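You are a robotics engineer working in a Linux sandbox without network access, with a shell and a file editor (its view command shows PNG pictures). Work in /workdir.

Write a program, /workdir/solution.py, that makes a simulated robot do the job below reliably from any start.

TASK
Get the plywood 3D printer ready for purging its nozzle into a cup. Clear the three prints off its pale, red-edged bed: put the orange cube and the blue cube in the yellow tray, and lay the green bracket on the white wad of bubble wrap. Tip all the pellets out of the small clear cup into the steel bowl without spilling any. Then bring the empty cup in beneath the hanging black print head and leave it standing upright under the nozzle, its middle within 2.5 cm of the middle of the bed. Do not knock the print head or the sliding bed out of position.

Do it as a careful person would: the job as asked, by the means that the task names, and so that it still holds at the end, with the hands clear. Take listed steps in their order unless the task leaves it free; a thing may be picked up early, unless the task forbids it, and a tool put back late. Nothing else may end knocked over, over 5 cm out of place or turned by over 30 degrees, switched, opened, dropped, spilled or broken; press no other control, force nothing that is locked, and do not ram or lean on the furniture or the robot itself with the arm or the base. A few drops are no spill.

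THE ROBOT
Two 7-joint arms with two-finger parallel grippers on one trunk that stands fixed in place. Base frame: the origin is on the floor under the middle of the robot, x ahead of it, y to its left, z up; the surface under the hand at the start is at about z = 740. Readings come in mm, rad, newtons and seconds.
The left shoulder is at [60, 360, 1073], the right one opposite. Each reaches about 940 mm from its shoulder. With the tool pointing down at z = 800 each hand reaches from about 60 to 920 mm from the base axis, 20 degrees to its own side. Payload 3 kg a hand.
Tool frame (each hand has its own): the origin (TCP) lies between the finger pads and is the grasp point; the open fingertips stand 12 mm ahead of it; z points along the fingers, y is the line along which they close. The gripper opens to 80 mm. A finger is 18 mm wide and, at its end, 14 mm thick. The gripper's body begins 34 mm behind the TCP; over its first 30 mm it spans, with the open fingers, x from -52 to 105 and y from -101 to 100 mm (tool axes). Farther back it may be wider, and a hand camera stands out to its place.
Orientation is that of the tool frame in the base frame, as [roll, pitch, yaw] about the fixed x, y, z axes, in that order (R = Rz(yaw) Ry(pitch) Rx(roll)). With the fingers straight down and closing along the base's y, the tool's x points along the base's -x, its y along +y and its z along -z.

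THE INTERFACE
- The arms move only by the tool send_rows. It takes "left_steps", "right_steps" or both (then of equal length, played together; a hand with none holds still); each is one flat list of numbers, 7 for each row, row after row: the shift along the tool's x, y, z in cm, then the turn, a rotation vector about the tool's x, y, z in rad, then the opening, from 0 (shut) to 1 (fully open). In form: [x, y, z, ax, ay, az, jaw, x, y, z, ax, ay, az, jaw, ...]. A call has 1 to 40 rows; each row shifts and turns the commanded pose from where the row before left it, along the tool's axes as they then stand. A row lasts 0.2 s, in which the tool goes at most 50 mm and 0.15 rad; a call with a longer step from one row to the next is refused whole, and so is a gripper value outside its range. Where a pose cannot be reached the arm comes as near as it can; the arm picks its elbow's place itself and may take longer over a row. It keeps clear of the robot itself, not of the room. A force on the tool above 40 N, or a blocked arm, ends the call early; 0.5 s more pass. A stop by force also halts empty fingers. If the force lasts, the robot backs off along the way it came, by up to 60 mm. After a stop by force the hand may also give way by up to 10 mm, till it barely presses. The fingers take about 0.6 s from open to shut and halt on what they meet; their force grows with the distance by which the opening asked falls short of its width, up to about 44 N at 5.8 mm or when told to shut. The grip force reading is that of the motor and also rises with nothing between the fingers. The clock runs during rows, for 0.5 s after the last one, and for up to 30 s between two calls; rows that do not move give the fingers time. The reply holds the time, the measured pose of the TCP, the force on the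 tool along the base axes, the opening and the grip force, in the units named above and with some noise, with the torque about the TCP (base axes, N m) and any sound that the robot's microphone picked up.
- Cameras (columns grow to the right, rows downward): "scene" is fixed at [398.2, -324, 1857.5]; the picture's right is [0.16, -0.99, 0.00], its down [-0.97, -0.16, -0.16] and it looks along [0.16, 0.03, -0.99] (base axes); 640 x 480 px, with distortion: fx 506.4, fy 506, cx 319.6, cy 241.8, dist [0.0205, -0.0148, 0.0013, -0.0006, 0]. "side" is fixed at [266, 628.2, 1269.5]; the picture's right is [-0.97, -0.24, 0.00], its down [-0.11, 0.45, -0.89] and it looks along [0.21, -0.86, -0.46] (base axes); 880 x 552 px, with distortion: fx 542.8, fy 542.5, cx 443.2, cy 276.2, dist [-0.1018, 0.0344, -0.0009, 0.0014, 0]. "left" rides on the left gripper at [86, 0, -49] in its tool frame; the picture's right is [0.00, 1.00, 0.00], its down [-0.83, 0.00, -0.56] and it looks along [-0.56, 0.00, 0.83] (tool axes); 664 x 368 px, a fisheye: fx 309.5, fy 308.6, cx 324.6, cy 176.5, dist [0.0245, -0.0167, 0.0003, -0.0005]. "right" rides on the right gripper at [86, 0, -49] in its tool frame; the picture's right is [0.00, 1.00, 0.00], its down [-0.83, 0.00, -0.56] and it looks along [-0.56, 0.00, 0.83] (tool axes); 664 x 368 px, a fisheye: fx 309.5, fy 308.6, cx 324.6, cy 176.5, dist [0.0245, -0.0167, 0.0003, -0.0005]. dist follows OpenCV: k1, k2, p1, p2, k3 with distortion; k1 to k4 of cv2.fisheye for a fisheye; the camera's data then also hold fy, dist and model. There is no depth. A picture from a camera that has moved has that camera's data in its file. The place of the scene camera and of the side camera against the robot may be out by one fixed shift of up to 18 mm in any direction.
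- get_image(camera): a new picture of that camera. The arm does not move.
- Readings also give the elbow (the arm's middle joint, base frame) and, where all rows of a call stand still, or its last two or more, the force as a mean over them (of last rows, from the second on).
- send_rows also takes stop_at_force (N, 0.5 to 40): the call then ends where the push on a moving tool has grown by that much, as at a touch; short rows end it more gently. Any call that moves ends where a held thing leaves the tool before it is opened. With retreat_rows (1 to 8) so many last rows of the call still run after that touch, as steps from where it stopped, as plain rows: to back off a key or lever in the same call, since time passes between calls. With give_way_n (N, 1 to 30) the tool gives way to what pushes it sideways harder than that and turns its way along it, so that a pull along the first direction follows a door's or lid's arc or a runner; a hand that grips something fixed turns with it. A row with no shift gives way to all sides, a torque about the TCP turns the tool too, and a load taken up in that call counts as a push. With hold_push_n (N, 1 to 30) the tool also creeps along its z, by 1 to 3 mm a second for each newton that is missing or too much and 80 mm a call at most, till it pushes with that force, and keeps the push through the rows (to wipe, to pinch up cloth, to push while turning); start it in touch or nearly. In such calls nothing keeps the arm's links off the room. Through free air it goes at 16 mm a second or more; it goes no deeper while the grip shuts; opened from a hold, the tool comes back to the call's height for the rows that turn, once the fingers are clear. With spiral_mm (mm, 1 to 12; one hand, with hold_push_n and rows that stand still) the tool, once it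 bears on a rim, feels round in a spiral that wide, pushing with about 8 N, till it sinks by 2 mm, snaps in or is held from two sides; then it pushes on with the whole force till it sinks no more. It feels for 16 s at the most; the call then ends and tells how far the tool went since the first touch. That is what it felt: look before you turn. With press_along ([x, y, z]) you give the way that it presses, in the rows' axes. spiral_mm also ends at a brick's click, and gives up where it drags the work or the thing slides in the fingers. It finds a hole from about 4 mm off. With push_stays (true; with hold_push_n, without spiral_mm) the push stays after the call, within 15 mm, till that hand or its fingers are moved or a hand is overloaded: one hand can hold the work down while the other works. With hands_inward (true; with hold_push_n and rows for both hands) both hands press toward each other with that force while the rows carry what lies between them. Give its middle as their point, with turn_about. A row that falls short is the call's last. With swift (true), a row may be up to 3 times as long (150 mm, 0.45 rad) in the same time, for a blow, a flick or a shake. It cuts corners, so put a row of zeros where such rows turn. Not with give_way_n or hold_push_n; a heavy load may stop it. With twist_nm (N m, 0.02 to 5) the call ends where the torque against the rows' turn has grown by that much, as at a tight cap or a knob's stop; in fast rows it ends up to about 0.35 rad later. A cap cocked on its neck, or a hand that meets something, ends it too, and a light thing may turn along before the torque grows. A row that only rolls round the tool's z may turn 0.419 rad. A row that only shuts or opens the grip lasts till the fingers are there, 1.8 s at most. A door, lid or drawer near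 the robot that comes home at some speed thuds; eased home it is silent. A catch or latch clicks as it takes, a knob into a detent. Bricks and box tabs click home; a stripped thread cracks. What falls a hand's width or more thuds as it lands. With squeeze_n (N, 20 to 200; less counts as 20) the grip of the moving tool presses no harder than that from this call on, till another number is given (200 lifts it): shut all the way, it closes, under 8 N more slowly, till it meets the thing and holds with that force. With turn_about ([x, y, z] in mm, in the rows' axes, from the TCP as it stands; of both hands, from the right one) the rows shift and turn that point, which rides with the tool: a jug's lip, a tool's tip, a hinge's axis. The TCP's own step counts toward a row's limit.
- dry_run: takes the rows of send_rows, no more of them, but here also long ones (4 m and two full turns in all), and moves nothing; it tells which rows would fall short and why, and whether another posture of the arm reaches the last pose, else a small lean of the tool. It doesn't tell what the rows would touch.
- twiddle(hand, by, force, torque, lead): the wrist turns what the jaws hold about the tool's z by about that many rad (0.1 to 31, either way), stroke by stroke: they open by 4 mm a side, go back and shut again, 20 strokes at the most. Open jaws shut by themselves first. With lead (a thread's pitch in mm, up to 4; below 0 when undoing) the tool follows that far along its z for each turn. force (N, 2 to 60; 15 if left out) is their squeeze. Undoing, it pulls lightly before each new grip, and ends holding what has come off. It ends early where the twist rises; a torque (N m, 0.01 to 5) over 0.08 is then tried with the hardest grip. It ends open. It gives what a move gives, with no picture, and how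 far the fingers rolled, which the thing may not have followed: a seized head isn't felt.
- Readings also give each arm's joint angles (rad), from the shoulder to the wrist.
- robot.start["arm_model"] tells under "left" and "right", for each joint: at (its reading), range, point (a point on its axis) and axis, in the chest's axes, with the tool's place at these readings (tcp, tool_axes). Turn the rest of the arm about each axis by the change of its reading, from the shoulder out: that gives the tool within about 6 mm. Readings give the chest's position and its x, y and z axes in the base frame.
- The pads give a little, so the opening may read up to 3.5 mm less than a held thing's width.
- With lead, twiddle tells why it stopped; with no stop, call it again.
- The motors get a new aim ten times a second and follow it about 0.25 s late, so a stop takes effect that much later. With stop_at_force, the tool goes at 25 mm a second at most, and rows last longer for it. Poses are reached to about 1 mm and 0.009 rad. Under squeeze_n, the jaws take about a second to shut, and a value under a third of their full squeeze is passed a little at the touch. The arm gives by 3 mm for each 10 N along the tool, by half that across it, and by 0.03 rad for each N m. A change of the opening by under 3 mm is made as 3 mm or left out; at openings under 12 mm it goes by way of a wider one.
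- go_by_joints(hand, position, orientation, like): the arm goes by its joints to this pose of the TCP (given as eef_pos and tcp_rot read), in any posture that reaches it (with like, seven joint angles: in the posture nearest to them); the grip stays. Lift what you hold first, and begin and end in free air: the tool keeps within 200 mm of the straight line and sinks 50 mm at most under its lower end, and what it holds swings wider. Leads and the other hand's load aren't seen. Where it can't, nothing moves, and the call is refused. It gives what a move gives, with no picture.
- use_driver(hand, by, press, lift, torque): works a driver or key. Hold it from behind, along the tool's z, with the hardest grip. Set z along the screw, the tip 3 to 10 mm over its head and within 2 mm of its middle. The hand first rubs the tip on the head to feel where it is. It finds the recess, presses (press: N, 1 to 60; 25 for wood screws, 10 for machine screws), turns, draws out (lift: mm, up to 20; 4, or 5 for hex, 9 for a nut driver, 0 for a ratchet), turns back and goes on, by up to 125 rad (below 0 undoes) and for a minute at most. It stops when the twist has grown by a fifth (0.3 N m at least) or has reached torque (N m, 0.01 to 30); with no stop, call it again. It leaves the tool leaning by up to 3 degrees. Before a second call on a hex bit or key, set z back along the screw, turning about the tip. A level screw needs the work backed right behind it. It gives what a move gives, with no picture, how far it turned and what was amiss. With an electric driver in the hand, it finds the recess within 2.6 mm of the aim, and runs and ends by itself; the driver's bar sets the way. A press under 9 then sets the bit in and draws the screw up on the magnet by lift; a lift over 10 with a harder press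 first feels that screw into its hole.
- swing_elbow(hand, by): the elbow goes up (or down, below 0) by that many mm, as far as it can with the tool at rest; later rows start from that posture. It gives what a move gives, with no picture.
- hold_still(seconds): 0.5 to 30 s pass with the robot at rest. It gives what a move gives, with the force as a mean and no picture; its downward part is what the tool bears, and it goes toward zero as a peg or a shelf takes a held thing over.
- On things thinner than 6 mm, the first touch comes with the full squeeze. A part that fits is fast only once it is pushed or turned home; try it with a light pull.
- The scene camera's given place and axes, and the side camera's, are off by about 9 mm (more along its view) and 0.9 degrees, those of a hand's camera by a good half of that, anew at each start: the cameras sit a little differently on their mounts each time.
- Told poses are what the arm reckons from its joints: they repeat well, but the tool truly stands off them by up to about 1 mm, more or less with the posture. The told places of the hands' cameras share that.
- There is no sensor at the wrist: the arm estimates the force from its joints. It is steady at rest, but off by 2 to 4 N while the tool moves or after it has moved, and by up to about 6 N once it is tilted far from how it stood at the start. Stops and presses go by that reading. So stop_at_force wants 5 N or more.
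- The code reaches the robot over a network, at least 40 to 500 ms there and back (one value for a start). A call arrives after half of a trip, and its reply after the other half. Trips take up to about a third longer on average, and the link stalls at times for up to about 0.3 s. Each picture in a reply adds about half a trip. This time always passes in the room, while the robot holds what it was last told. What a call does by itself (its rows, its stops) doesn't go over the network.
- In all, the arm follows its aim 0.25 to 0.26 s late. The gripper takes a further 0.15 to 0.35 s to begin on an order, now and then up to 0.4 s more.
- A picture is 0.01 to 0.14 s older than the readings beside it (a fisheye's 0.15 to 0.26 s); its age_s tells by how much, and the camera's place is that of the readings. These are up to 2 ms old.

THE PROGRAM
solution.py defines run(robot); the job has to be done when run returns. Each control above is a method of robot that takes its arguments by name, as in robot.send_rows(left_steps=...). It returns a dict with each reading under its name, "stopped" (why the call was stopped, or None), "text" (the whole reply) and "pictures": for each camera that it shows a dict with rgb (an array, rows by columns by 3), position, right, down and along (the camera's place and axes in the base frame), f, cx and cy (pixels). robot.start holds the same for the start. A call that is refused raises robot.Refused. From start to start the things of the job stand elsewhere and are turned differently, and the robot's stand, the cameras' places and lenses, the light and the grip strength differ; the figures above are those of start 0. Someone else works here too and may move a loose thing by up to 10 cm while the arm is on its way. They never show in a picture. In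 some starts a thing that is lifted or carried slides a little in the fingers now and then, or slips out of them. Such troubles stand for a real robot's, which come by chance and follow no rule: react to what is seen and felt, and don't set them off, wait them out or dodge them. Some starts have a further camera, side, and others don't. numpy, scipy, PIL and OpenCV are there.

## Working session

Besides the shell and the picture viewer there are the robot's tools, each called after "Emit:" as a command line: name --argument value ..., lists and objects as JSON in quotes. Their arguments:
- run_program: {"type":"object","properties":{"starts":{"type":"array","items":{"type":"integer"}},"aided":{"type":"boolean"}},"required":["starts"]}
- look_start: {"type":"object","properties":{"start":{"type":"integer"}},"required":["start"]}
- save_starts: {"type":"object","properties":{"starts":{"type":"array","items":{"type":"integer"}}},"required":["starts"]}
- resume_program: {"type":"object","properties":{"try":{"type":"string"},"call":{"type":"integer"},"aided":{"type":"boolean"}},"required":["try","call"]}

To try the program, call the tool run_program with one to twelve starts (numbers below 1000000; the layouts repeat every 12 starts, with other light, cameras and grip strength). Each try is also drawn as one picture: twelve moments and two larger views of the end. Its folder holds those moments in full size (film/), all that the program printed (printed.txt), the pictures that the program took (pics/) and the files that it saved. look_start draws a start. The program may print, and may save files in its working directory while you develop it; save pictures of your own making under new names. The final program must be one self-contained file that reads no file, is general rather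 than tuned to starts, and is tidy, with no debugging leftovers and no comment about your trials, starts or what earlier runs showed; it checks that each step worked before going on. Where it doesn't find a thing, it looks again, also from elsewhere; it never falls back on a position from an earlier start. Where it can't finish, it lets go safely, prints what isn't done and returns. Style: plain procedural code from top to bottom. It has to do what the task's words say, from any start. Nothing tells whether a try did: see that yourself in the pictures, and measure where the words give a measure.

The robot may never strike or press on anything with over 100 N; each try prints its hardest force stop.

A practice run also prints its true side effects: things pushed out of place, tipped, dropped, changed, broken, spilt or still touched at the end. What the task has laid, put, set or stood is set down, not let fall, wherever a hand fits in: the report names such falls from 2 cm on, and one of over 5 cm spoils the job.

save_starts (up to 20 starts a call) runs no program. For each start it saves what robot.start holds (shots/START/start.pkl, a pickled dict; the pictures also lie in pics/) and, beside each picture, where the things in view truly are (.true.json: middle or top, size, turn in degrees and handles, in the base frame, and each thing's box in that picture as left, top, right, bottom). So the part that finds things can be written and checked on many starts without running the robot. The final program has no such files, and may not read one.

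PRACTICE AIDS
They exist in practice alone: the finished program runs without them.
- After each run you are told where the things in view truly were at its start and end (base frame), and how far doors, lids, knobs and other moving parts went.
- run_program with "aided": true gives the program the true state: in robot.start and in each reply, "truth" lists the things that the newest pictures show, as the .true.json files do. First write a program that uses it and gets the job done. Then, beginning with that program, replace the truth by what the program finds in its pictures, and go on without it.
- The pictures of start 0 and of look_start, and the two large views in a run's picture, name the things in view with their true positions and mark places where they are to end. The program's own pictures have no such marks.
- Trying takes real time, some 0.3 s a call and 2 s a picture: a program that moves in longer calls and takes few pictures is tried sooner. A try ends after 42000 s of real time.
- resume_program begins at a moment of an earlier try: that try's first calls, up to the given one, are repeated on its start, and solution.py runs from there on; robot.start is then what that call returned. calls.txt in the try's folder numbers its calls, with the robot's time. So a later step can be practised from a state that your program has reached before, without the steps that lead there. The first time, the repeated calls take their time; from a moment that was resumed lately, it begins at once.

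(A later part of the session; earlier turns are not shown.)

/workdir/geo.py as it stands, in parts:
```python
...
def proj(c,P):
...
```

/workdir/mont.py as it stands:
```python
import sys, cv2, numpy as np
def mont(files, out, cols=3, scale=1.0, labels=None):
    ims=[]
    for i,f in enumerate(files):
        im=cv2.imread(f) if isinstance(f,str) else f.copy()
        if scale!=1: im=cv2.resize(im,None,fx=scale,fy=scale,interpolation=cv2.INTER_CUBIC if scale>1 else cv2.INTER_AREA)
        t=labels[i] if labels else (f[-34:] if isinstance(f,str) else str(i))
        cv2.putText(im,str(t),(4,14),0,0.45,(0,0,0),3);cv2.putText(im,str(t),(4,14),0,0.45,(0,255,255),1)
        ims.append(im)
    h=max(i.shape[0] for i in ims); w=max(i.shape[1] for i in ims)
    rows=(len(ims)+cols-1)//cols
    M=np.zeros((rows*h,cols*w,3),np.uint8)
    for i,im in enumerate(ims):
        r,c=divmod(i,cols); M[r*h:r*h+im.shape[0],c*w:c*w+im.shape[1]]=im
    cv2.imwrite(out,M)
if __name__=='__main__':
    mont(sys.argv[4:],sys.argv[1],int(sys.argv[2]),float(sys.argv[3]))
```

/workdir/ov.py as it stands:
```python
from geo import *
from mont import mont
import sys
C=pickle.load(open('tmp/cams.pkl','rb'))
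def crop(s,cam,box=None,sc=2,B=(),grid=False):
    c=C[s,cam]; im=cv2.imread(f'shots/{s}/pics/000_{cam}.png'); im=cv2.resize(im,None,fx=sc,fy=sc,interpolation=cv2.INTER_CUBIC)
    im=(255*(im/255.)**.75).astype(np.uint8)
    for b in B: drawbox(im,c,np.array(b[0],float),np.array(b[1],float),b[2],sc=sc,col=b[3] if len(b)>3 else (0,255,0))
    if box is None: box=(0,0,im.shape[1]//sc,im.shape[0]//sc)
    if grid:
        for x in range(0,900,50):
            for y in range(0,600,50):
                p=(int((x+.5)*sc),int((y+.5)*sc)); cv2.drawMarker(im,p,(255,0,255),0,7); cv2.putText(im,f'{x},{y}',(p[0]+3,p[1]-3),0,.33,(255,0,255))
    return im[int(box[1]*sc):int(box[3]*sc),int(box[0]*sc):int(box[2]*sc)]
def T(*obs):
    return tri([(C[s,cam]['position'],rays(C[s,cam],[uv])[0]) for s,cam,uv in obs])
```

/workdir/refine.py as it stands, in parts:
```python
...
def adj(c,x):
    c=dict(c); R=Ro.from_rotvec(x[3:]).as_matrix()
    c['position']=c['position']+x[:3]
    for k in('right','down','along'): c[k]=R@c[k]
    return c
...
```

Emit:
run_program --starts '[0]' --aided true

```text
start 0: the program ran to its end; ended at 82 s after 68 calls; force stops 0; side effects: none; picture: runs/004_start0/film.png
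truly, at the start (base frame, mm): test cube middle [818.0, -481.0, 827.0], turned 43.0 degrees; kitting tray floor top [492.0, 109.0, 743.0], turned 10.0 degrees; test cube middle [797.0, -538.0, 827.0], turned -7.0 degrees; printed bracket middle [692.0, -355.0, 832.0], turned 4.0 degrees; wad of bubble wrap middle [387.0, -484.0, 775.0], turned -98.0 degrees; pellet cup middle [497.0, -181.0, 780.0], turned 168.0 degrees; sorting bowl middle [455.0, -59.0, 763.0], turned 95.0 degrees; plywood printer bed middle [795.0, -455.0, 804.0], slid to 60.0 (shut -60.0, open 60.0); bike load selector dial middle [286.0, -591.0, 1100.0], turned to 0.0 degrees (shut 0.0, open 120.0); bike desk middle [178.0, -750.0, 1136.0], slid to -0.0 (shut 0.0, open 100.0); small carton middle [521.0, -362.0, 782.0], turned -90.0 degrees
truly, at the end (base frame, mm): test cube middle [818.0, -481.0, 827.0], turned 43.0 degrees; kitting tray floor top [492.0, 109.0, 743.0], turned 10.0 degrees; test cube middle [797.0, -538.0, 827.0], turned -7.0 degrees; printed bracket middle [692.0, -355.0, 832.0], turned 4.0 degrees; wad of bubble wrap middle [387.0, -484.0, 775.0], turned -98.0 degrees; pellet cup middle [497.0, -181.0, 780.0], turned 168.0 degrees; sorting bowl middle [455.0, -59.0, 763.0], turned 95.0 degrees; plywood printer bed middle [795.0, -455.0, 804.0], slid to 60.0 (shut -60.0, open 60.0); small carton middle [521.0, -362.0, 782.0], turned -90.0 degrees; plywood printer power switch middle [839.0, -283.0, 1034.0], turned to -0.0 degrees (shut 0.0, open 50.0); kitting tray middle [492.0, 109.0, 755.0], turned 10.0 degrees; plywood printer print head middle [776.0, -455.0, 1132.0], slid to 0.0 (shut -120.0, open 120.0); plywood printer gantry middle [809.0, -460.0, 1130.0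], slid to 240.0 (shut 0.0, open 250.0)
truly, parts that move: plywood printer bed slides from -60 (shut) to 60 (open) mm: 60 at the start, 60 to 60 on the way, 60 at the end; bike load selector dial turns from 0 (shut) to 120 (open) degrees: 0 at the start, 0 to 0 on the way, 0 at the end; bike desk slides from 0 (shut) to 100 (open) mm: -0 at the start, -0 to -0 on the way, -0 at the end; plywood printer print head slides from -120 (shut) to 120 (open) mm: 0 at the start, 0 to 0 on the way, 0 at the end; plywood printer gantry slides from 0 (shut) to 250 (open) mm: 240 at the start, 240 to 240 on the way, 240 at the end; plywood printer power switch turns from 0 (shut) to 50 (open) degrees: -0 at the start, -0 to -0 on the way, -0 at the end; plywood printer home button slides from 0 (shut) to 3 (open) mm: -0 at the start, -0 to -0 on the way, -0 at the end
ood printer gantry', 'centre': [809.0, -460.0, 1130.0], 'moves': 'slides', 'axis': [0.0, 0.0, 1.0], 'now': 240.0, 'shut_open': [0.0, 250.0]}], 'pictures': {}}
[ 1.038 -0.091 -0.693  2.468 -0.079  0.75   0.408] [ 1.538 -0.091 -1.193  2.468 -0.079  0.75   0.408] time: 72.6
left_eef_pos: [300.1, 379.5, 1181.4]
left_tcp_rot: [-3.14, 0.0, 1.574]
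left_wrist_force: [-0.4, 0.3, 0.1]
left_wrist_torque: [-0.06, 0.11, 0.07]
left_gripper_width: 80.0
left_grip_force: 0.1
left_joint angles: [0.899, -1.286, -0.508, 2.559, -0.499, 1.801, -0.946]
left_elbow: [-85.0, 606.9, 1230.9]
right_eef_pos: [499.6, -199.6, 959.4]
right_tcp_rot: [3.14, -0.007, 3.141]
right_wrist_force: [0.7, 0.3, 0.7]
right_wrist_torque: [0.17, 0.03, 0.08]
right_gripper_width: 80.0
right_grip_force: 0.0
right_joint angles: [1.422, -0.143, -1.077, 2.464, -0.176, 0.759, 0.478]
right_elbow: [131.0, -377.1, 1390.8]
chest position: [0.1, -0.1, 1072.9]
chest axes: [[1.0, 0.0, 0.0], [0.0, 1.0, 0.0001], [0.0, -0.0001, 1.0]]
right [ 500. -200.  960.] 1 t 73.5 err [ 0.6 -0.3  0.4] 0.0042 None [1.415, -0.148, -1.073, 2.468, -0.188, 0.752, 0.485] [-0.4, 0.6, 0.0] []
right [ 500. -200. 1000.] 20 t 78.2 err [ 0.2 -0.2 -0.1] 0.0072 None [1.351, -0.255, -0.99, 2.421, -0.269, 0.887, 0.55] [0.9, 0.3, -0.7] []
right [ 500. -200.  960.] 1 t 79.1 err [ 0.5 -0.3  0.6] 0.0054 None [1.384, -0.141, -1.04, 2.466, -0.185, 0.752, 0.485] [0.3, 0.8, 0.0] []
right [ 500. -200.  960.] 1 t 80.7 err [-0.5  0.5 -0.3] 0.0031 None [1.384, -0.141, -1.037, 2.471, -0.183, 0.747, 0.485] [0.2, 0.6, 0.5] []
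right [ 500. -200.  960.] 1 t 81.6 err [-0.5 -0.3 -0.5] 0.0062 None [1.386, -0.136, -1.042, 2.466, -0.171, 0.757, 0.475] [0.2, -0.2, -0.8] []
time: 81.6
left_eef_pos: [300.1, 379.4, 1181.5]
left_tcp_rot: [-3.14, 0.0, 1.574]
left_wrist_force: [-0.7, -0.6, 0.6]
left_wrist_torque: [-0.03, 0.03, -0.04]
left_gripper_width: 80.0
left_grip_force: 0.1
left_joint angles: [0.899, -1.286, -0.508, 2.559, -0.499, 1.801, -0.946]
left_elbow: [-85.2, 605.9, 1231.0]
right_eef_pos: [499.5, -200.3, 959.5]
right_tcp_rot: [-3.14, -0.006, 3.142]
right_wrist_force: [0.2, -0.2, -0.8]
right_wrist_torque: [-0.04, -0.12, 0.06]
right_gripper_width: 0.0
right_grip_force: 34.2
right_joint angles: [1.386, -0.136, -1.042, 2.466, -0.171, 0.757, 0.475]
right_elbow: [130.1, -375.0, 1392.1]
right joints allow a turn about the tool's z of: [1.571, -4.712]
chest position: [0.1, -0.0, 1072.9]
chest axes: [[1.0, 0.0, 0.0], [0.0, 1.0, 0.0], [0.0, 0.0, 1.0]]
cpu 0.09367918968200684
```

```bash
cd /workdir; d=$(ls -d runs/* | tail -1); ls $d; ls $d/pics | wc -l; cat $d/printed.txt | cut -c1-260; head -8 $d/calls.txt | cut -c1-200
```

```text
calls.txt
exp1.pkl
film
film.png
pics
printed.txt
solution.py
34
left [ 300.  380. 1180.] 12 t 3.8 err [0.  0.1 1.5] 0.0036 None [0.904, -1.29, -0.51, 2.559, -0.501, 1.805, -0.944] [0.3, -0.3, 0.1] []
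time: 3.8
left_eef_pos: [300.0, 380.1, 1181.5]
left_tcp_rot: [-3.14, 0.0, 1.574]
left_wrist_force: [0.3, -0.3, 0.1]
left_wrist_torque: [-0.02, 0.12, -0.13]
left_gripper_width: 80.0
left_grip_force: 0.1
left_joint angles: [0.904, -1.29, -0.51, 2.559, -0.501, 1.805, -0.944]
left_elbow: [-84.0, 607.9, 1229.9]
right_eef_pos: [294.8, -385.3, 1166.0]
right_tcp_rot: [-3.14, 0.002, -3.141]
right_wrist_force: [-0.6, 1.3, -0.3]
right_wrist_torque: [-0.28, -0.11, 0.2]
right_gripper_width: 80.0
right_grip_force: 0.1
right_joint angles: [-0.007, -1.072, -0.063, 2.656, -0.056, 1.555, -0.037]
right_elbow: [-178.1, -363.1, 1297.0]
left joints allow a turn about the tool's z of: [3.142, -4.887]
chest position: [0.1, -0.0, 1072.9]
chest axes: [[1.0, 0.0, 0.0], [0.0, 1.0, 0.0], [0.0, 0.0, 1.0]]
taken ['stopped', 'text', 'taken', 'truth', 'pictures']
right [ 400. -300. 1150.] 4 t 6.2 err [-0.7  0.   0.1] 0.0039 None [0.063, -0.686, 0.091, 2.498, 0.056, 1.33, 0.119] [-1.0, -0.3, 0.6] []
right [ 400. -300. 1150.] 1 t 7.2 err [0.  0.2 0.2] 0.0021 None [0.063, -0.686, 0.089, 2.498, 0.058, 1.326, 0.119] [0.2, -0.3, 0.1] []
right [ 400. -300. 1150.] 1 t 8.1 err [0.  0.2 0.2] 0.0021 None [0.063, -0.686, 0.089, 2.498, 0.058, 1.326, 0.119] [0.3, -0.1, 0.0] []
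right [ 420. -100. 1000.] 7 t 12.4 err [-0.5 -0.2 -0.2] 0.0065 None [0.183, -0.236, 0.438, 2.506, 0.14, 0.853, 0.52] [-0.2, -0.9, 0.4] []
right [ 520. -400.  980.] 8 t 16.9 err [ 0.5 -1.1  0.3] 0.0064 None [-0.11, -0.122, 0.021, 2.466, 0.009, 0.805, -0.098] [0.5, 1.2, -0.3] []
right [ 520. -350.  980.] 12 t 22.3 err [0.4 0.7 0.1] 0.0057 None [0.045, -0.133, -0.021, 2.48, -0.01, 0.791, -1.536] [0.4, -1.1, 0.7] []
right [ 520. -350.  980.] 12 t 27.6 err [0.  0.  0.3] 0.0054 None [0.154, -0.134, -0.131, 2.478, -0.03, 0.794, -3.082] [1.2, 0.5, 0.5] []
right [ 620. -400.  960.] 6 t 32.4 err [ 0.1  0.9 -0.2] 0.0075 None [-0.911, 0.258, 0.918, 2.576, 0.349, -0.405, -3.611] [0.1, -0.5, 0.9] []
right [ 720. -440.  930.] 3 t 35.3 err [-0.7 -1.1  0.7] 0.0036 None [-0.581, 0.572, 0.471, 2.251, 0.002, -0.571, -3.444] [-1.0, -0.7, -0.1] []
right [ 720. -440.  930.] 6 t 39.5 err [ 0.  -1.3  0. ] 0.0032 None [0.993, 0.922, -0.988, 2.07, 1.089, -0.044, -3.112] [0.0, 0.4, 0.2] []
right [ 620. -400.  960.] 6 t 41.9 err [0.2 2.  0.9] 0.0087 None [-0.012, 0.175, -0.133, 2.585, -0.274, -0.414, -2.974] [0.9, 0.0, 1.0] []
right [ 500. -200.  960.] 6 t 45.0 err [-0.1 -1.8  0. ] 0.0084 None [0.885, -0.086, -0.543, 2.473, -0.056, 0.742, -2.761] [1.0, 0.3, -0.1] []
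right [ 500. -200.  960.] 12 t 48.8 err [-0.1  0.1 -0.6] 0.0005 None [0.77, -0.077, -0.422, 2.471, -0.047, 0.744, -1.187] [0.1, 0.9, 0.8] []
right [ 500. -200.  960.] 12 t 51.9 err [-0.2  0.3 -0.5] 0.0041 None [0.665, -0.073, -0.316, 2.47, -0.035, 0.745, 0.379] [1.2, -1.4, 0.5] []
right [ 500. -200.  960.] 13 t 58.1 err [-0.4  0.6  0. ] 0.0067 None [1.286, -0.058, -1.173, 2.505, 1.119, 0.937, -2.297] [-0.6, 0.2, -2.9] []
right [ 500. -200.  960.] 15 t 64.6 err [0.  0.3 0.3] 0.007 None [1.22, 0.454, -0.571, 2.04, -0.663, 1.588, -0.656] [-0.1, 2.6, 1.7] []
right [ 500. -200.  960.] 14 t 71.0 err [-0.3  0.2 -0.3] 0.0087 None [1.038, -0.091, -0.693, 2.468, -0.079, 0.75, 0.408] [0.5, 1.9, 0.1] []
{'stopped': None, 'text': 'right hand would fall short: row 2 (row 2: the arm is stretched; short by 256.0 mm and 0.0 rad; no clear posture reaches the last pose from here)', 'right hand would fall short': 'row 2 (row 2: the arm is stretched; short by 256.0 mm
[ 1.038 -0.091 -0.693  2.468 -0.079  0.75   0.408] [ 1.538 -0.091 -1.193  2.468 -0.079  0.75   0.408] time: 72.6
left_eef_pos: [300.1, 379.5, 1181.4]
left_tcp_rot: [-3.14, 0.0, 1.574]
left_wrist_force: [-0.4, 0.3, 0.1]
left_wrist_torque: [-0.06, 0.11, 0.07]
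left_gripper_width: 80.0
left_grip_force: 0.1
left_joint angles: [0.899, -1.286, -0.508, 2.559, -0.499, 1.801, -0.946]
left_elbow: [-85.0, 606.9, 1230.9]
right_eef_pos: [499.6, -199.6, 959.4]
right_tcp_rot: [3.14, -0.007, 3.141]
right_wrist_force: [0.7, 0.3, 0.7]
right_wrist_torque: [0.17, 0.03, 0.08]
right_gripper_width: 80.0
right_grip_force: 0.0
right_joint angles: [1.422, -0.143, -1.077, 2.464, -0.176, 0.759, 0.478]
right_elbow: [131.0, -377.1, 1390.8]
chest position: [0.1, -0.1, 1072.9]
chest axes: [[1.0, 0.0, 0.0], [0.0, 1.0, 0.0001], [0.0, -0.0001, 1.0]]
right [ 500. -200.  960.] 1 t 73.5 err [ 0.6 -0.3  0.4] 0.0042 None [1.415, -0.148, -1.073, 2.468, -0.188, 0.752, 0.485] [-0.4, 0.6, 0.0] []
right [ 500. -200. 1000.] 20 t 78.2 err [ 0.2 -0.2 -0.1] 0.0072 None [1.351, -0.255, -0.99, 2.421, -0.269, 0.887, 0.55] [0.9, 0.3, -0.7] []
right [ 500. -200.  960.] 1 t 79.1 err [ 0.5 -0.3  0.6] 0.0054 None [1.384, -0.141, -1.04, 2.466, -0.185, 0.752, 0.485] [0.3, 0.8, 0.0] []
right [ 500. -200.  960.] 1 t 80.7 err [-0.5  0.5 -0.3] 0.0031 None [1.384, -0.141, -1.037, 2.471, -0.183, 0.747, 0.485] [0.2, 0.6, 0.5] []
right [ 500. -200.  960.] 1 t 81.6 err [-0.5 -0.3 -0.5] 0.0062 None [1.386, -0.136, -1.042, 2.466, -0.171, 0.757, 0.475] [0.2, -0.2, -0.8] []
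time: 81.6
left_eef_pos: [300.1, 379.4, 1181.5]
left_tcp_rot: [-3.14, 0.0, 1.574]
left_wrist_force: [-0.7, -0.6, 0.6]
left_wrist_torque: [-0.03, 0.03, -0.04]
left_gripper_width: 80.0
left_grip_force: 0.1
left_joint angles: [0.899, -1.286, -0.508, 2.559, -0.499, 1.801, -0.946]
left_elbow: [-85.2, 605.9, 1231.0]
right_eef_pos: [499.5, -200.3, 959.5]
right_tcp_rot: [-3.14, -0.006, 3.142]
right_wrist_force: [0.2, -0.2, -0.8]
right_wrist_torque: [-0.04, -0.12, 0.06]
right_gripper_width: 0.0
right_grip_force: 34.2
right_joint angles: [1.386, -0.136, -1.042, 2.466, -0.171, 0.757, 0.475]
right_elbow: [130.1, -375.0, 1392.1]
right joints allow a turn about the tool's z of: [1.571, -4.712]
chest position: [0.1, -0.0, 1072.9]
chest axes: [[1.0, 0.0, 0.0], [0.0, 1.0, 0.0], [0.0, 0.0, 1.0]]
cpu 0.09367918968200684
1 3.8 s send_rows
2 4.0 s get_image
3 5.1 s send_rows
4 6.2 s send_rows
5 6.3 s get_image
6 7.2 s send_rows
7 8.1 s send_rows
8 9.3 s send_rows
```

```bash
cd /workdir && ls runs/004_start0/pics/*.png | tr '\n' ' '; python3 mont.py tmp/a.png 3 1 $(ls runs/004_start0/pics/*_{left,right}.png | grep -v 000_); python3 mont.py tmp/b.png 2 1 $(ls runs/004_start0/pics/*_{side,scene}.png | grep -v 000_)
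```

```text
runs/004_start0/pics/000_left.png runs/004_start0/pics/000_right.png runs/004_start0/pics/000_scene.png runs/004_start0/pics/000_side.png runs/004_start0/pics/002_left.png runs/004_start0/pics/006_right.png runs/004_start0/pics/014_right.png runs/004_start0/pics/020_right.png runs/004_start0/pics/031_right.png runs/004_start0/pics/036_right.png runs/004_start0/pics/039_right.png runs/004_start0/pics/040_side.png runs/004_start0/pics/041_scene.png runs/004_start0/pics/045_right.png runs/004_start0/pics/046_side.png runs/004_start0/pics/065_side.png runs/004_start0/pics/081_right.png 
```

View /workdir/tmp/a.png

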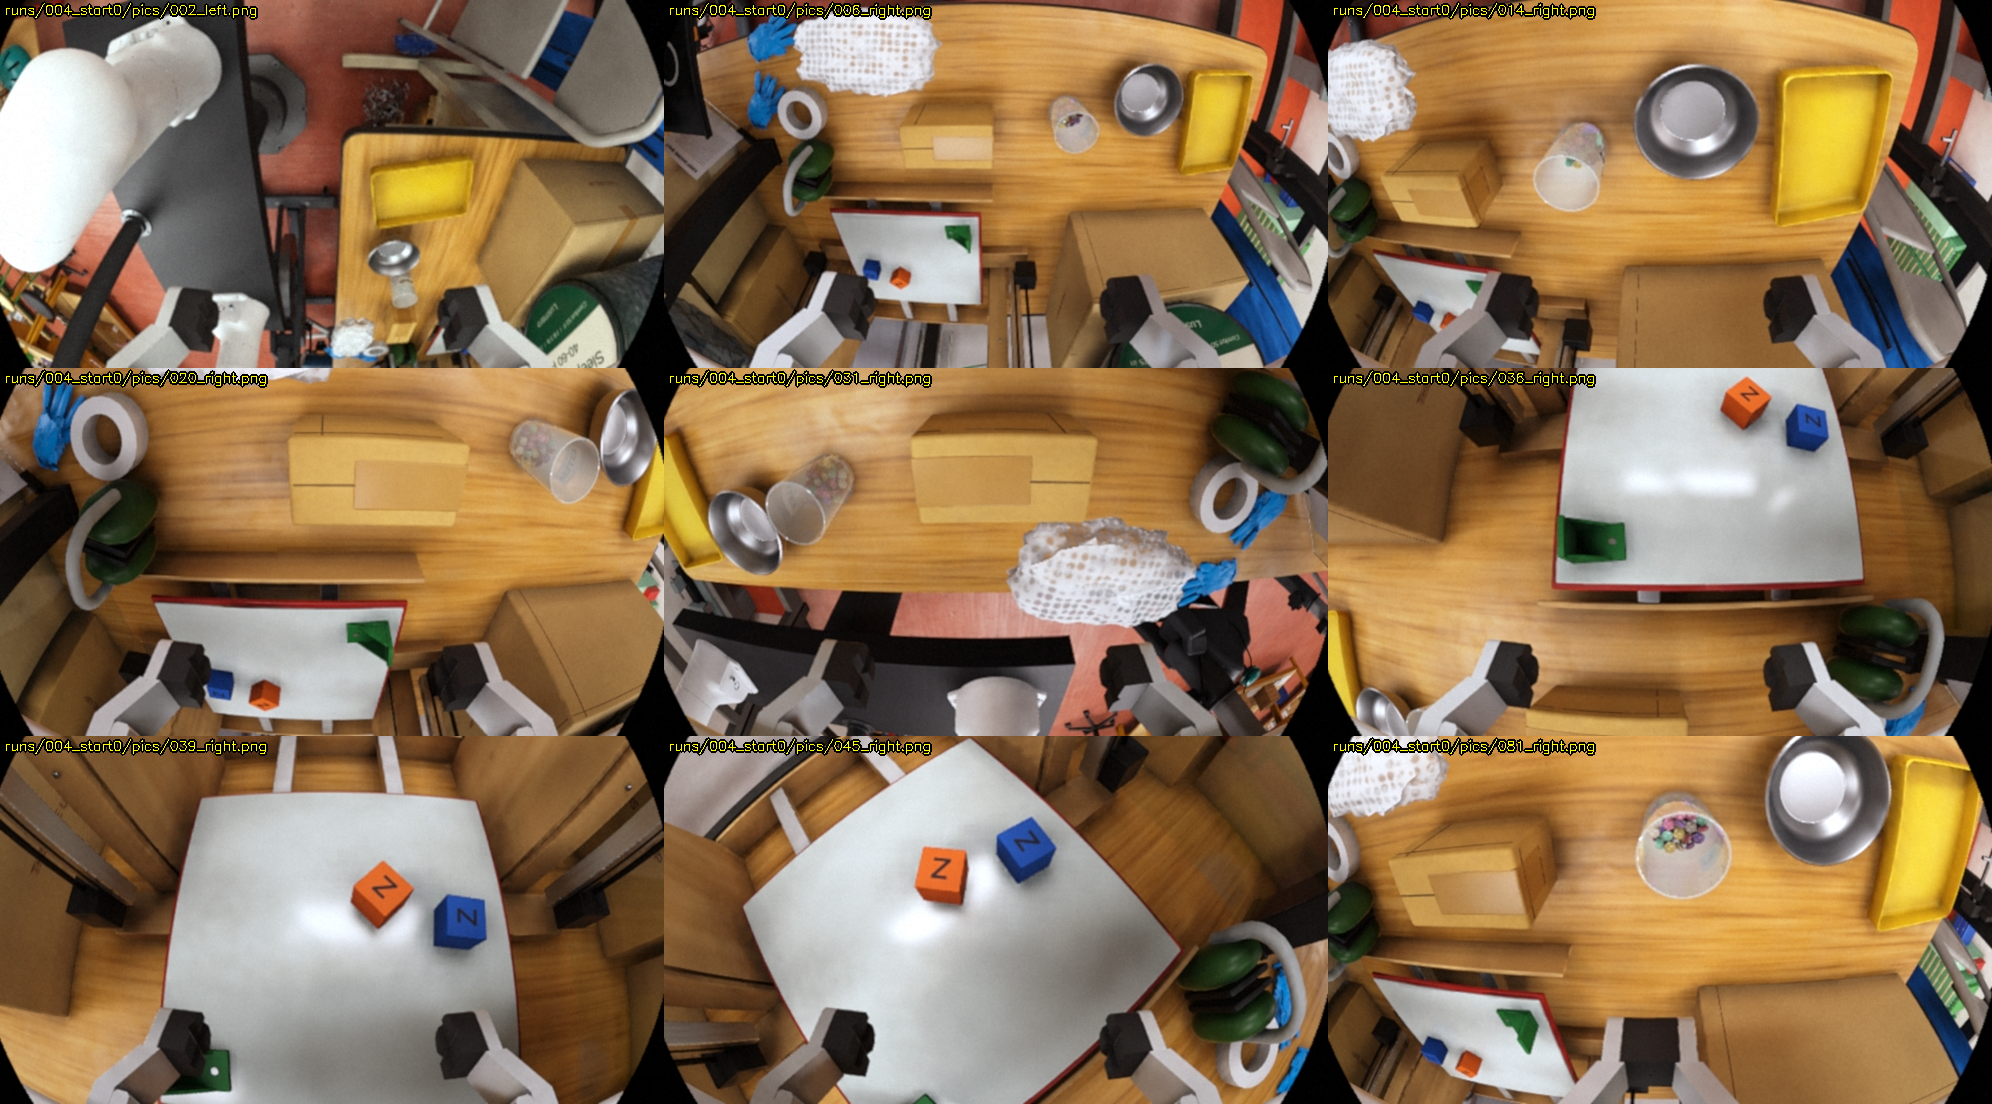

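View /workdir/tmp/b.png

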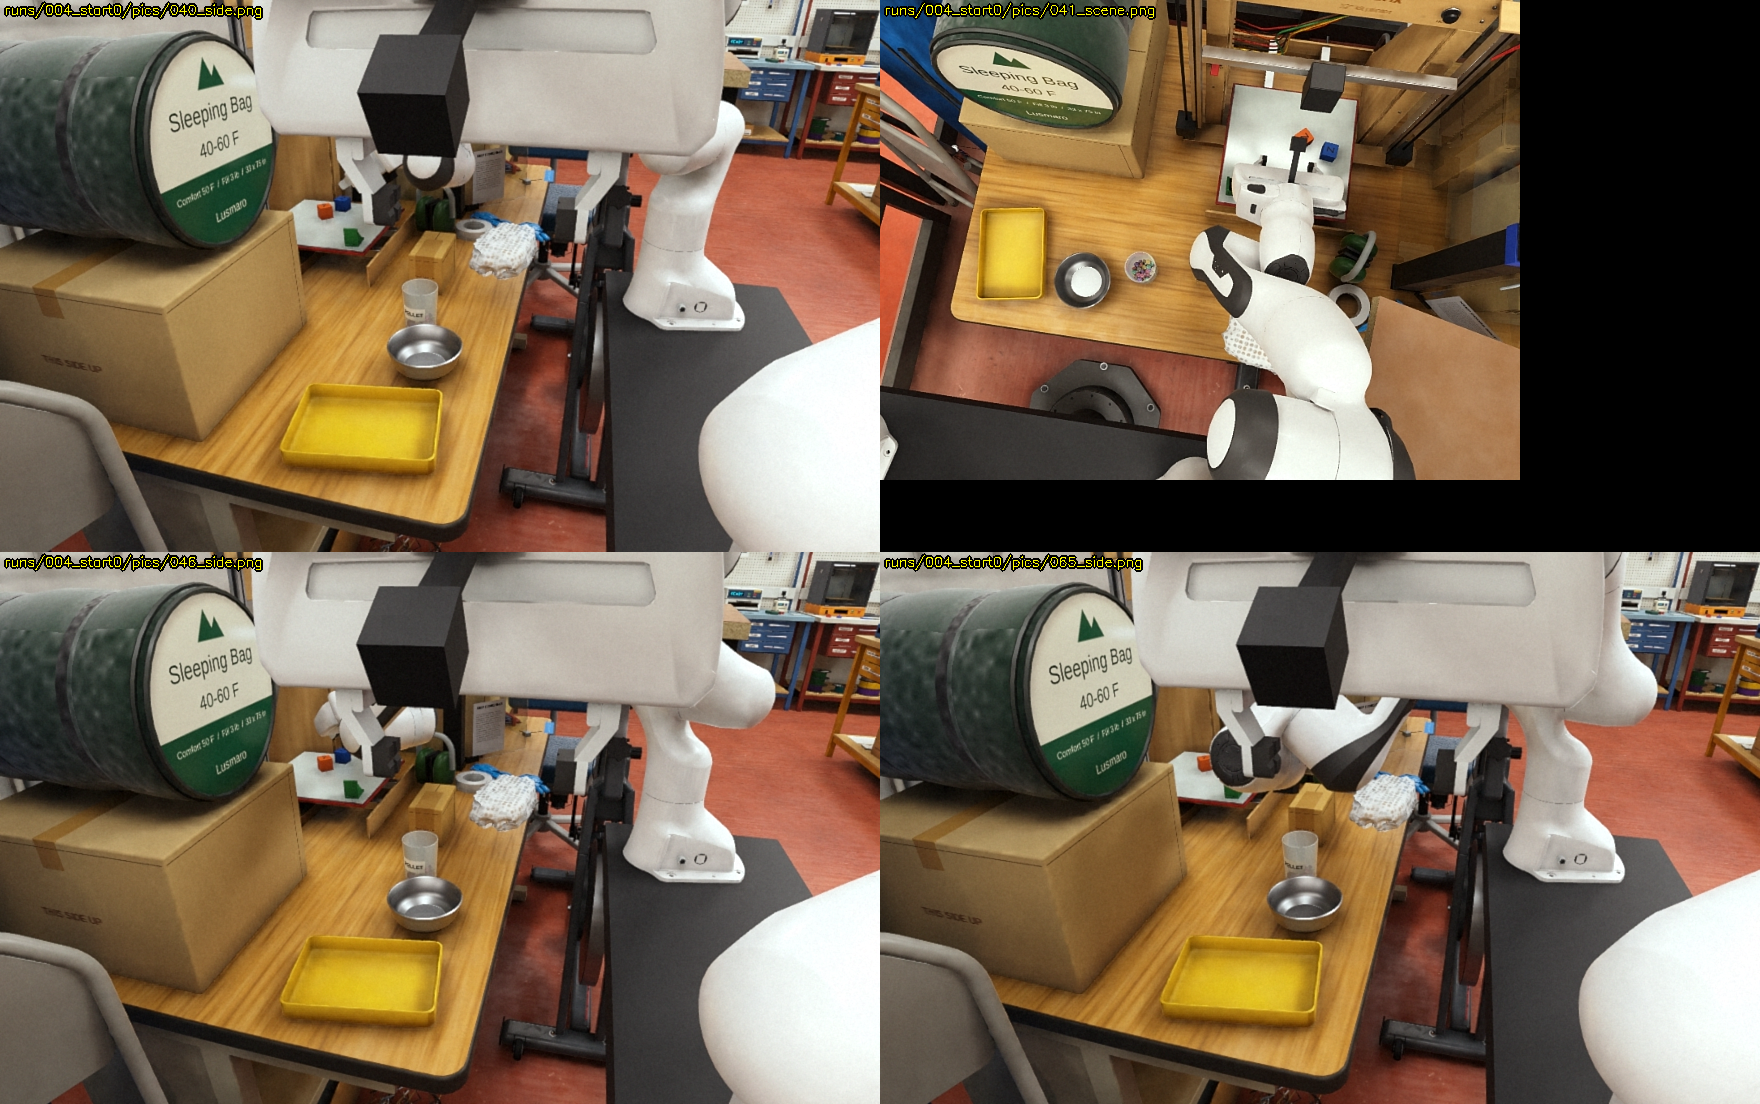

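```bash
cd /workdir && cat > kin.py <<'E'
import numpy as np, pickle
from scipy.spatial.transform import Rotation as Ro
np.set_printoptions(suppress=True,precision=3,linewidth=200)
def fk(M,q):
    R=np.eye(3);t=np.zeros(3);P=[];A=[]
    for i in range(7):
        p=R@M['point'][i]+t;a=R@M['axis'][i];a=a/np.linalg.norm(a);P.append(p);A.append(a)
        Q=Ro.from_rotvec(a*(q[i]-M['at'][i])).as_matrix()
        R=Q@R;t=Q@(t-p)+p
    ch=np.array([0,0,1073.])
    return R@M['tcp']+t+ch,R@np.array(M['tool_axes']).T,np.array(P)+ch,np.array(A)
def jac(M,q):
    p,R,P,A=fk(M,q); return np.r_[np.cross(A,p-P).T/1000,A.T],p,R
def ik(M,q,p,R):
    q=np.array(q,float)
    for _ in range(8):
        J,p0,R0=jac(M,q); e=np.r_[(p-p0)/1000,Ro.from_matrix(R@R0.T).as_rotvec()]
        q+=np.linalg.pinv(J)@e
    return q
if __name__=='__main__':
    log,pics,AM=pickle.load(open('runs/004_start0/exp1.pkl','rb'))
    for L in log:
        M=AM[L['h']]; q=np.array(L['q0']); p,R=L['pose0']
        for r in L['rows']:
            r=np.array(r)
            for s in (.5,1): q=ik(M,q,p+R@r[:3]*10*s,R@Ro.from_rotvec(r[3:6]*s).as_matrix())
            p=p+R@r[:3]*10; R=R@Ro.from_rotvec(r[3:6]).as_matrix()
        q1=np.array(L['q1']); J,p1,R1=jac(M,q1); n=np.linalg.svd(J)[2][-1]; n*=np.sign(n[0])
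        mid=np.mean(M['range'],1)
        print(len(L['rows']),q1.round(2),'fk',np.abs(p1-L['pose1'][0]).max().round(1),'null dev %.3f'%((q1-q)@n),'to rest %.2f'%((M['at']-q1)@n),'to mid %.2f'%((mid-q1)@n),'dt %.1f'%L['dt'])
E
python3 kin.py
```

```text
12 [ 0.9  -1.29 -0.51  2.56 -0.5   1.8  -0.94] fk 0.4 null dev 0.004 to rest 0.14 to mid -1.29 dt 3.8
2 [ 0.04 -0.88  0.02  2.59  0.01  1.43  0.04] fk 0.5 null dev -0.000 to rest -0.00 to mid -0.35 dt 1.3
2 [ 0.06 -0.69  0.09  2.5   0.06  1.33  0.12] fk 0.2 null dev -0.001 to rest 0.00 to mid -0.26 dt 1.1
1 [ 0.06 -0.69  0.09  2.5   0.06  1.33  0.12] fk 0.3 null dev 0.000 to rest 0.00 to mid -0.27 dt 1.0
1 [ 0.06 -0.69  0.09  2.5   0.06  1.33  0.12] fk 0.3 null dev -0.000 to rest 0.00 to mid -0.27 dt 0.9
2 [ 0.11 -0.61  0.18  2.55  0.12  1.2   0.22] fk 0.4 null dev 0.001 to rest -0.00 to mid -0.22 dt 1.2
2 [ 0.15 -0.49  0.29  2.56  0.16  1.06  0.33] fk 0.4 null dev 0.003 to rest 0.00 to mid -0.16 dt 1.3
2 [ 0.18 -0.33  0.39  2.53  0.16  0.92  0.45] fk 0.6 null dev 0.000 to rest 0.04 to mid -0.08 dt 1.0
1 [ 0.18 -0.24  0.44  2.51  0.14  0.85  0.52] fk 0.9 null dev 0.002 to rest 0.08 to mid -0.02 dt 0.8
2 [ 0.12 -0.27  0.32  2.57  0.13  0.84  0.35] fk 0.2 null dev 0.003 to rest 0.08 to mid -0.05 dt 1.4
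2 [ 0.04 -0.26  0.22  2.58  0.08  0.82  0.19] fk 0.6 null dev 0.003 to rest 0.11 to mid -0.04 dt 1.0
2 [-0.04 -0.21  0.11  2.54  0.04  0.81  0.04] fk 0.9 null dev 0.003 to rest 0.13 to mid -0.01 dt 1.1
2 [-0.11 -0.12  0.02  2.47  0.01  0.8  -0.1 ] fk 0.4 null dev 0.001 to rest 0.14 to mid 0.03 dt 1.0
3 [-0.07 -0.13  0.01  2.47  0.    0.8  -0.45] fk 0.5 null dev 0.002 to rest 0.14 to mid 0.03 dt 1.6
3 [-0.03 -0.13  0.    2.47 -0.    0.8  -0.82] fk 0.8 null dev 0.002 to rest 0.14 to mid 0.03 dt 1.2
3 [ 0.   -0.13 -0.01  2.48 -0.01  0.79 -1.18] fk 0.4 null dev 0.001 to rest 0.15 to mid 0.03 dt 1.3
3 [ 0.04 -0.13 -0.02  2.48 -0.01  0.79 -1.54] fk 0.2 null dev 0.001 to rest 0.15 to mid 0.03 dt 1.3
3 [ 0.07 -0.13 -0.05  2.48 -0.01  0.79 -1.93] fk 0.7 null dev 0.002 to rest 0.15 to mid 0.03 dt 1.3
3 [ 0.1  -0.13 -0.08  2.48 -0.02  0.79 -2.32] fk 0.2 null dev 0.002 to rest 0.15 to mid 0.02 dt 1.2
3 [ 0.13 -0.13 -0.1   2.48 -0.02  0.8  -2.7 ] fk 0.4 null dev 0.001 to rest 0.15 to mid 0.02 dt 1.5
3 [ 0.15 -0.13 -0.13  2.48 -0.03  0.79 -3.08] fk 0.5 null dev 0.000 to rest 0.15 to mid 0.02 dt 1.3
2 [ 0.14 -0.11 -0.16  2.56 -0.04  0.43 -3.12] fk 0.7 null dev 0.000 to rest 0.23 to mid 0.08 dt 1.3
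2 [ 0.18 -0.01 -0.19  2.61  0.18  0.02 -3.33] fk 0.5 null dev 0.003 to rest -0.08 to mid -0.16 dt 1.2
2 [-0.91  0.26  0.92  2.58  0.35 -0.4  -3.61] fk 0.5 null dev 1.540 to rest 3.28 to mid 2.60 dt 2.3
2 [-0.69  0.48  0.63  2.37  0.16 -0.53 -3.57] fk 0.5 null dev 0.284 to rest 3.05 to mid 2.38 dt 2.0
1 [-0.58  0.57  0.47  2.25  0.   -0.57 -3.44] fk 0.6 null dev 0.259 to rest 2.73 to mid 2.11 dt 0.9
2 [-0.01  0.52 -0.05  2.24  0.24 -0.55 -3.22] fk 0.5 null dev 0.593 to rest 1.93 to mid 1.43 dt 2.0
2 [ 0.46  0.59 -0.43  2.16  0.7  -0.42 -3.25] fk 0.4 null dev 0.222 to rest 2.15 to mid 1.56 dt 1.2
2 [ 0.99  0.92 -0.99  2.07  1.09 -0.04 -3.11] fk 0.3 null dev -0.152 to rest -3.03 to mid -2.25 dt 1.0
6 [-0.01  0.18 -0.13  2.58 -0.27 -0.41 -2.97] fk 1.2 null dev 0.202 to rest 0.80 to mid 0.55 dt 2.4
6 [ 0.88 -0.09 -0.54  2.47 -0.06  0.74 -2.76] fk 0.1 null dev -0.840 to rest -0.72 to mid -0.86 dt 3.1
12 [ 0.77 -0.08 -0.42  2.47 -0.05  0.74 -1.19] fk 0.5 null dev -0.053 to rest -0.70 to mid -0.82 dt 3.8
12 [ 0.66 -0.07 -0.32  2.47 -0.04  0.74  0.38] fk 0.5 null dev -0.051 to rest -0.66 to mid -0.76 dt 3.1
3 [ 0.79 -0.15 -0.47  2.6   0.12  0.49 -0.12] fk 0.7 null dev 0.125 to rest -0.72 to mid -0.95 dt 1.4
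3 [ 0.98 -0.18 -0.66  2.65  0.56  0.38 -0.88] fk 0.7 null dev -0.021 to rest -0.63 to mid -0.97 dt 1.3
3 [ 1.16 -0.2  -0.89  2.62  0.93  0.5  -1.6 ] fk 0.4 null dev -0.024 to rest -0.76 to mid -1.12 dt 1.3
3 [ 1.27 -0.12 -1.12  2.54  1.07  0.8  -2.14] fk 0.5 null dev 0.047 to rest -1.11 to mid -1.41 dt 1.2
1 [ 1.29 -0.06 -1.17  2.5   1.12  0.94 -2.3 ] fk 0.4 null dev -0.011 to rest -1.43 to mid -1.60 dt 1.0
3 [ 1.17 -0.15 -0.92  2.54  0.54  0.65 -1.74] fk 0.6 null dev -0.014 to rest -0.85 to mid -1.18 dt 1.2
3 [ 1.05 -0.1  -0.71  2.48 -0.05  0.73 -1.19] fk 0.4 null dev -0.018 to rest -1.01 to mid -1.19 dt 1.3
3 [ 1.06  0.02 -0.6   2.34 -0.4   1.   -0.86] fk 0.4 null dev -0.019 to rest -1.15 to mid -1.17 dt 1.3
3 [ 1.12  0.21 -0.55  2.19 -0.57  1.3  -0.7 ] fk 1.1 null dev -0.021 to rest -1.22 to mid -1.08 dt 1.2
3 [ 1.22  0.45 -0.57  2.04 -0.66  1.59 -0.66] fk 0.3 null dev 0.053 to rest -1.32 to mid -1.01 dt 1.5
3 [ 1.16  0.41 -0.6   2.01 -0.46  1.55 -0.45] fk 0.6 null dev -0.013 to rest -1.32 to mid -1.02 dt 1.5
3 [ 1.12  0.3  -0.63  2.06 -0.29  1.43 -0.22] fk 0.4 null dev -0.015 to rest -1.30 to mid -1.05 dt 1.2
3 [ 1.09  0.17 -0.66  2.17 -0.17  1.24  0.01] fk 0.1 null dev -0.015 to rest -1.27 to mid -1.12 dt 1.4
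3 [ 1.07  0.01 -0.69  2.34 -0.1   0.97  0.25] fk 0.4 null dev -0.017 to rest -1.21 to mid -1.23 dt 1.3
2 [ 1.04 -0.09 -0.69  2.47 -0.08  0.75  0.41] fk 0.7 null dev -0.012 to rest -1.16 to mid -1.32 dt 1.0
1 [ 1.42 -0.15 -1.07  2.47 -0.19  0.75  0.48] fk 0.5 null dev -0.002 to rest -1.54 to mid -1.93 dt 0.9
20 [ 1.35 -0.26 -0.99  2.42 -0.27  0.89  0.55] fk 0.6 null dev -0.020 to rest -1.40 to mid -1.90 dt 4.7
1 [ 1.38 -0.14 -1.04  2.47 -0.18  0.75  0.48] fk 0.7 null dev -0.026 to rest -1.53 to mid -1.89 dt 0.9
1 [ 1.38 -0.14 -1.04  2.47 -0.18  0.75  0.48] fk 0.4 null dev -0.003 to rest -1.53 to mid -1.88 dt 1.6
1 [ 1.39 -0.14 -1.04  2.47 -0.17  0.76  0.48] fk 0.3 null dev -0.001 to rest -1.53 to mid -1.88 dt 0.9
```

```bash
cd /workdir
cat > arm.py <<'E'
import numpy as np
from scipy.spatial.transform import Rotation as Ro
np.set_printoptions(suppress=True,precision=2,linewidth=200)
def turn(v): return Ro.from_rotvec(v).as_matrix()
def build(start,hand):
    m=start['arm_model'][hand]; ch=np.array(start['chest position'])
    P=np.array(m['point'])+ch; A=np.array(m['axis']); A/=np.linalg.norm(A,axis=1,keepdims=True)
    tcp=np.array(m['tcp'])+ch; T=Ro.from_matrix(np.array(m['tool_axes']).T).as_matrix()
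    fore=A[4]*np.sign(A[4]@(P[4]-P[3]))
    B=[(2,P[1]+(P[2]-P[1])*s,62) for s in(.4,.6,.8)]
    B+=[(3,P[3]+A[3]*s,57) for s in(-62,0,62)]
    B+=[(4,P[4]-fore*s,60) for s in(330,280,230)]
    B+=[(4,P[4]-fore*a+A[5]*b,r) for a,b,r in((180,35,52),(135,72,40),(90,88,36),(50,92,38),(0,82,50),(0,40,54),(0,0,54))]
    H=[(6,(0,0,-z),48) for z in(120,155,190,225)]
    H+=[(6,(26*np.cos(a),26*np.sin(a),-269),22) for a in np.arange(6)*np.pi/3]
    H+=[(6,(0,y,-54),22) for y in np.linspace(-82,82,9)]
    H+=[(6,(0,y,-z),r) for y in(-72,-36,0,36,72) for z,r in((78,31),(105,33))]
    H+=[(6,(0,y,-130),26) for y in(-65,65)]
    H+=[(6,(95,0,-61),21),(6,(68,0,-74),12),(6,(45,0,-82),12)]
    B+=[(k,tcp+T@np.array(p),r) for k,p,r in H]
    return dict(P=P,A=A,at=np.array(m['at']),range=np.array(m['range']),tcp=tcp,T=T,link=np.array([b[0] for b in B]),C=np.array([b[1] for b in B]),r=np.array([b[2] for b in B],float))
def frames(M,q):
    R=np.tile(np.eye(3),(len(q),1,1)); t=np.zeros((len(q),3)); Rs=[];ts=[]
    for i in range(7):
        a=M['A'][i]; K=np.cross(np.eye(3),a); d=(q[:,i]-M['at'][i])[:,None,None]
        Q=np.eye(3)+np.sin(d)*K+(1-np.cos(d))*(K@K)
        t=t+(R@(M['P'][i]-Q@M['P'][i])[...,None])[...,0]; R=R@Q; Rs.append(R);ts.append(t)
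    return np.stack(Rs,1),np.stack(ts,1)
def balls(M,q):
    R,t=frames(M,q); return np.einsum('nkij,kj->nki',R[:,M['link']],M['C'])+t[:,M['link']]
def jac(M,q):
    R,t=frames(M,q); p=R[:,6]@M['tcp']+t[:,6]; T=R[:,6]@M['T']
    A=np.einsum('nkij,kj->nki',R,M['A']); P=np.einsum('nkij,kj->nki',R,M['P'])+t
    return np.concatenate([np.cross(A,p[:,None]-P)/1000,A],2).transpose(0,2,1),p,T
def ikstep(M,q,p,T,it=2,cap=.5):
    for _ in range(it):
        J,p0,T0=jac(M,q); e=np.concatenate([(p-p0)/1000,Ro.from_matrix(T@T0.transpose(0,2,1)).as_rotvec()],1)
        dq=(J.transpose(0,2,1)@np.linalg.solve(J@J.transpose(0,2,1)+1e-5*np.eye(6),e[...,None]))[...,0]
        q=q+dq*np.minimum(1,cap/(np.abs(dq).max(1,keepdims=True)+1e-9))
    return q,np.linalg.norm(e,axis=1)
# lo, hi, yaw about (lo+hi)/2
def bx(x0,x1,y0,y1,z0,z1,yaw=0): return ((x0+x1)/2,(y0+y1)/2,(z0+z1)/2,x1-x0,y1-y0,z1-z0,yaw)
ROOM=dict(table=bx(-480,400,-900,700,700,740),bed=bx(-155,140,-160,160,740,812),head=bx(-40,4,-25,25,1098,1172),nozzle=bx(-28,-14,-7,7,1074,1100),bar=bx(4,26,-200,190,1119,1142),
 sideL=bx(35,280,152,215,740,1280),sideR=bx(35,280,-215,-152,740,1280),rodL=bx(15,45,190,250,740,1450),rodR=bx(15,45,-250,-190,740,1290),motL=bx(2,46,208,254,740,838),motR=bx(2,46,-254,-208,740,838),
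 beam=bx(42,150,-215,215,1195,1380),wires=bx(90,170,-20,160,965,1200),muffs=(-210,-168,809,117,75,138,np.radians(-20)),carton=bx(-309,-239,28,158,740,825),camp=bx(-90,290,310,640,740,958),bag=bx(-80,360,308,602,958,1250),
 desk=(-625,-373,1156,550,600,36,-.085),console=(-520,-330,1060,330,400,160,-.085),encl=bx(-260,300,-900,-305,740,1250))
def sdf(P,B):
    d=P[...,None,:]-B[:,:3]; c,s=np.cos(B[:,6]),np.sin(B[:,6])
    e=np.abs(np.stack([c*d[...,0]+s*d[...,1],c*d[...,1]-s*d[...,0],d[...,2]],-1))-B[:,3:6]/2
    return np.linalg.norm(np.maximum(e,0),axis=-1)+np.minimum(e.max(-1),0)
E
cat > t2.py <<'E'
from arm import *
from ov import *
from refine import adj
log,pics,AM=pickle.load(open('runs/004_start0/exp1.pkl','rb'))
def draw(im,c,st,qs,sc):
    im=cv2.resize(im,None,fx=sc,fy=sc,interpolation=cv2.INTER_CUBIC)
    for h,q in qs.items():
        M=build(st,h); Bc=balls(M,np.array([q]))[0]; m=np.zeros(im.shape[:2],np.uint8)
        for k in (2,3,4,6):
          m[:]=0
          for p,r in zip(Bc[M['link']==k],M['r'][M['link']==k]):
            v=np.random.randn(400,3); v/=np.linalg.norm(v,axis=1,keepdims=True); uv=(proj(c,p+r*v)+.5)*sc
            if np.isfinite(uv).all(): cv2.fillConvexPoly(m,cv2.convexHull(uv.astype(np.int32)),1)
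          cv2.drawContours(im,cv2.findContours(m,cv2.RETR_LIST,1)[0],-1,(0,0,255) if k%2 else (255,0,0),1)
    return im
ims=[]
for s,cam in((1,'scene'),(6,'scene'),(27,'side'),(4,'side')):
    st=pickle.load(open(f'shots/{s}/start.pkl','rb')); c=adj(st['pictures'][cam],C[s,cam]['x'])
    im=draw(c['rgb'][:,:,::-1].copy(),c,st,{h:st[h+'_joint angles'] for h in('left','right')},1.3 if cam=='scene' else 2)
    ims.append(im if cam=='scene' else im[:500,500:1330])
mont(ims,'tmp/a.png',2)
E
python3 t2.py
```

```text
(no output)
```

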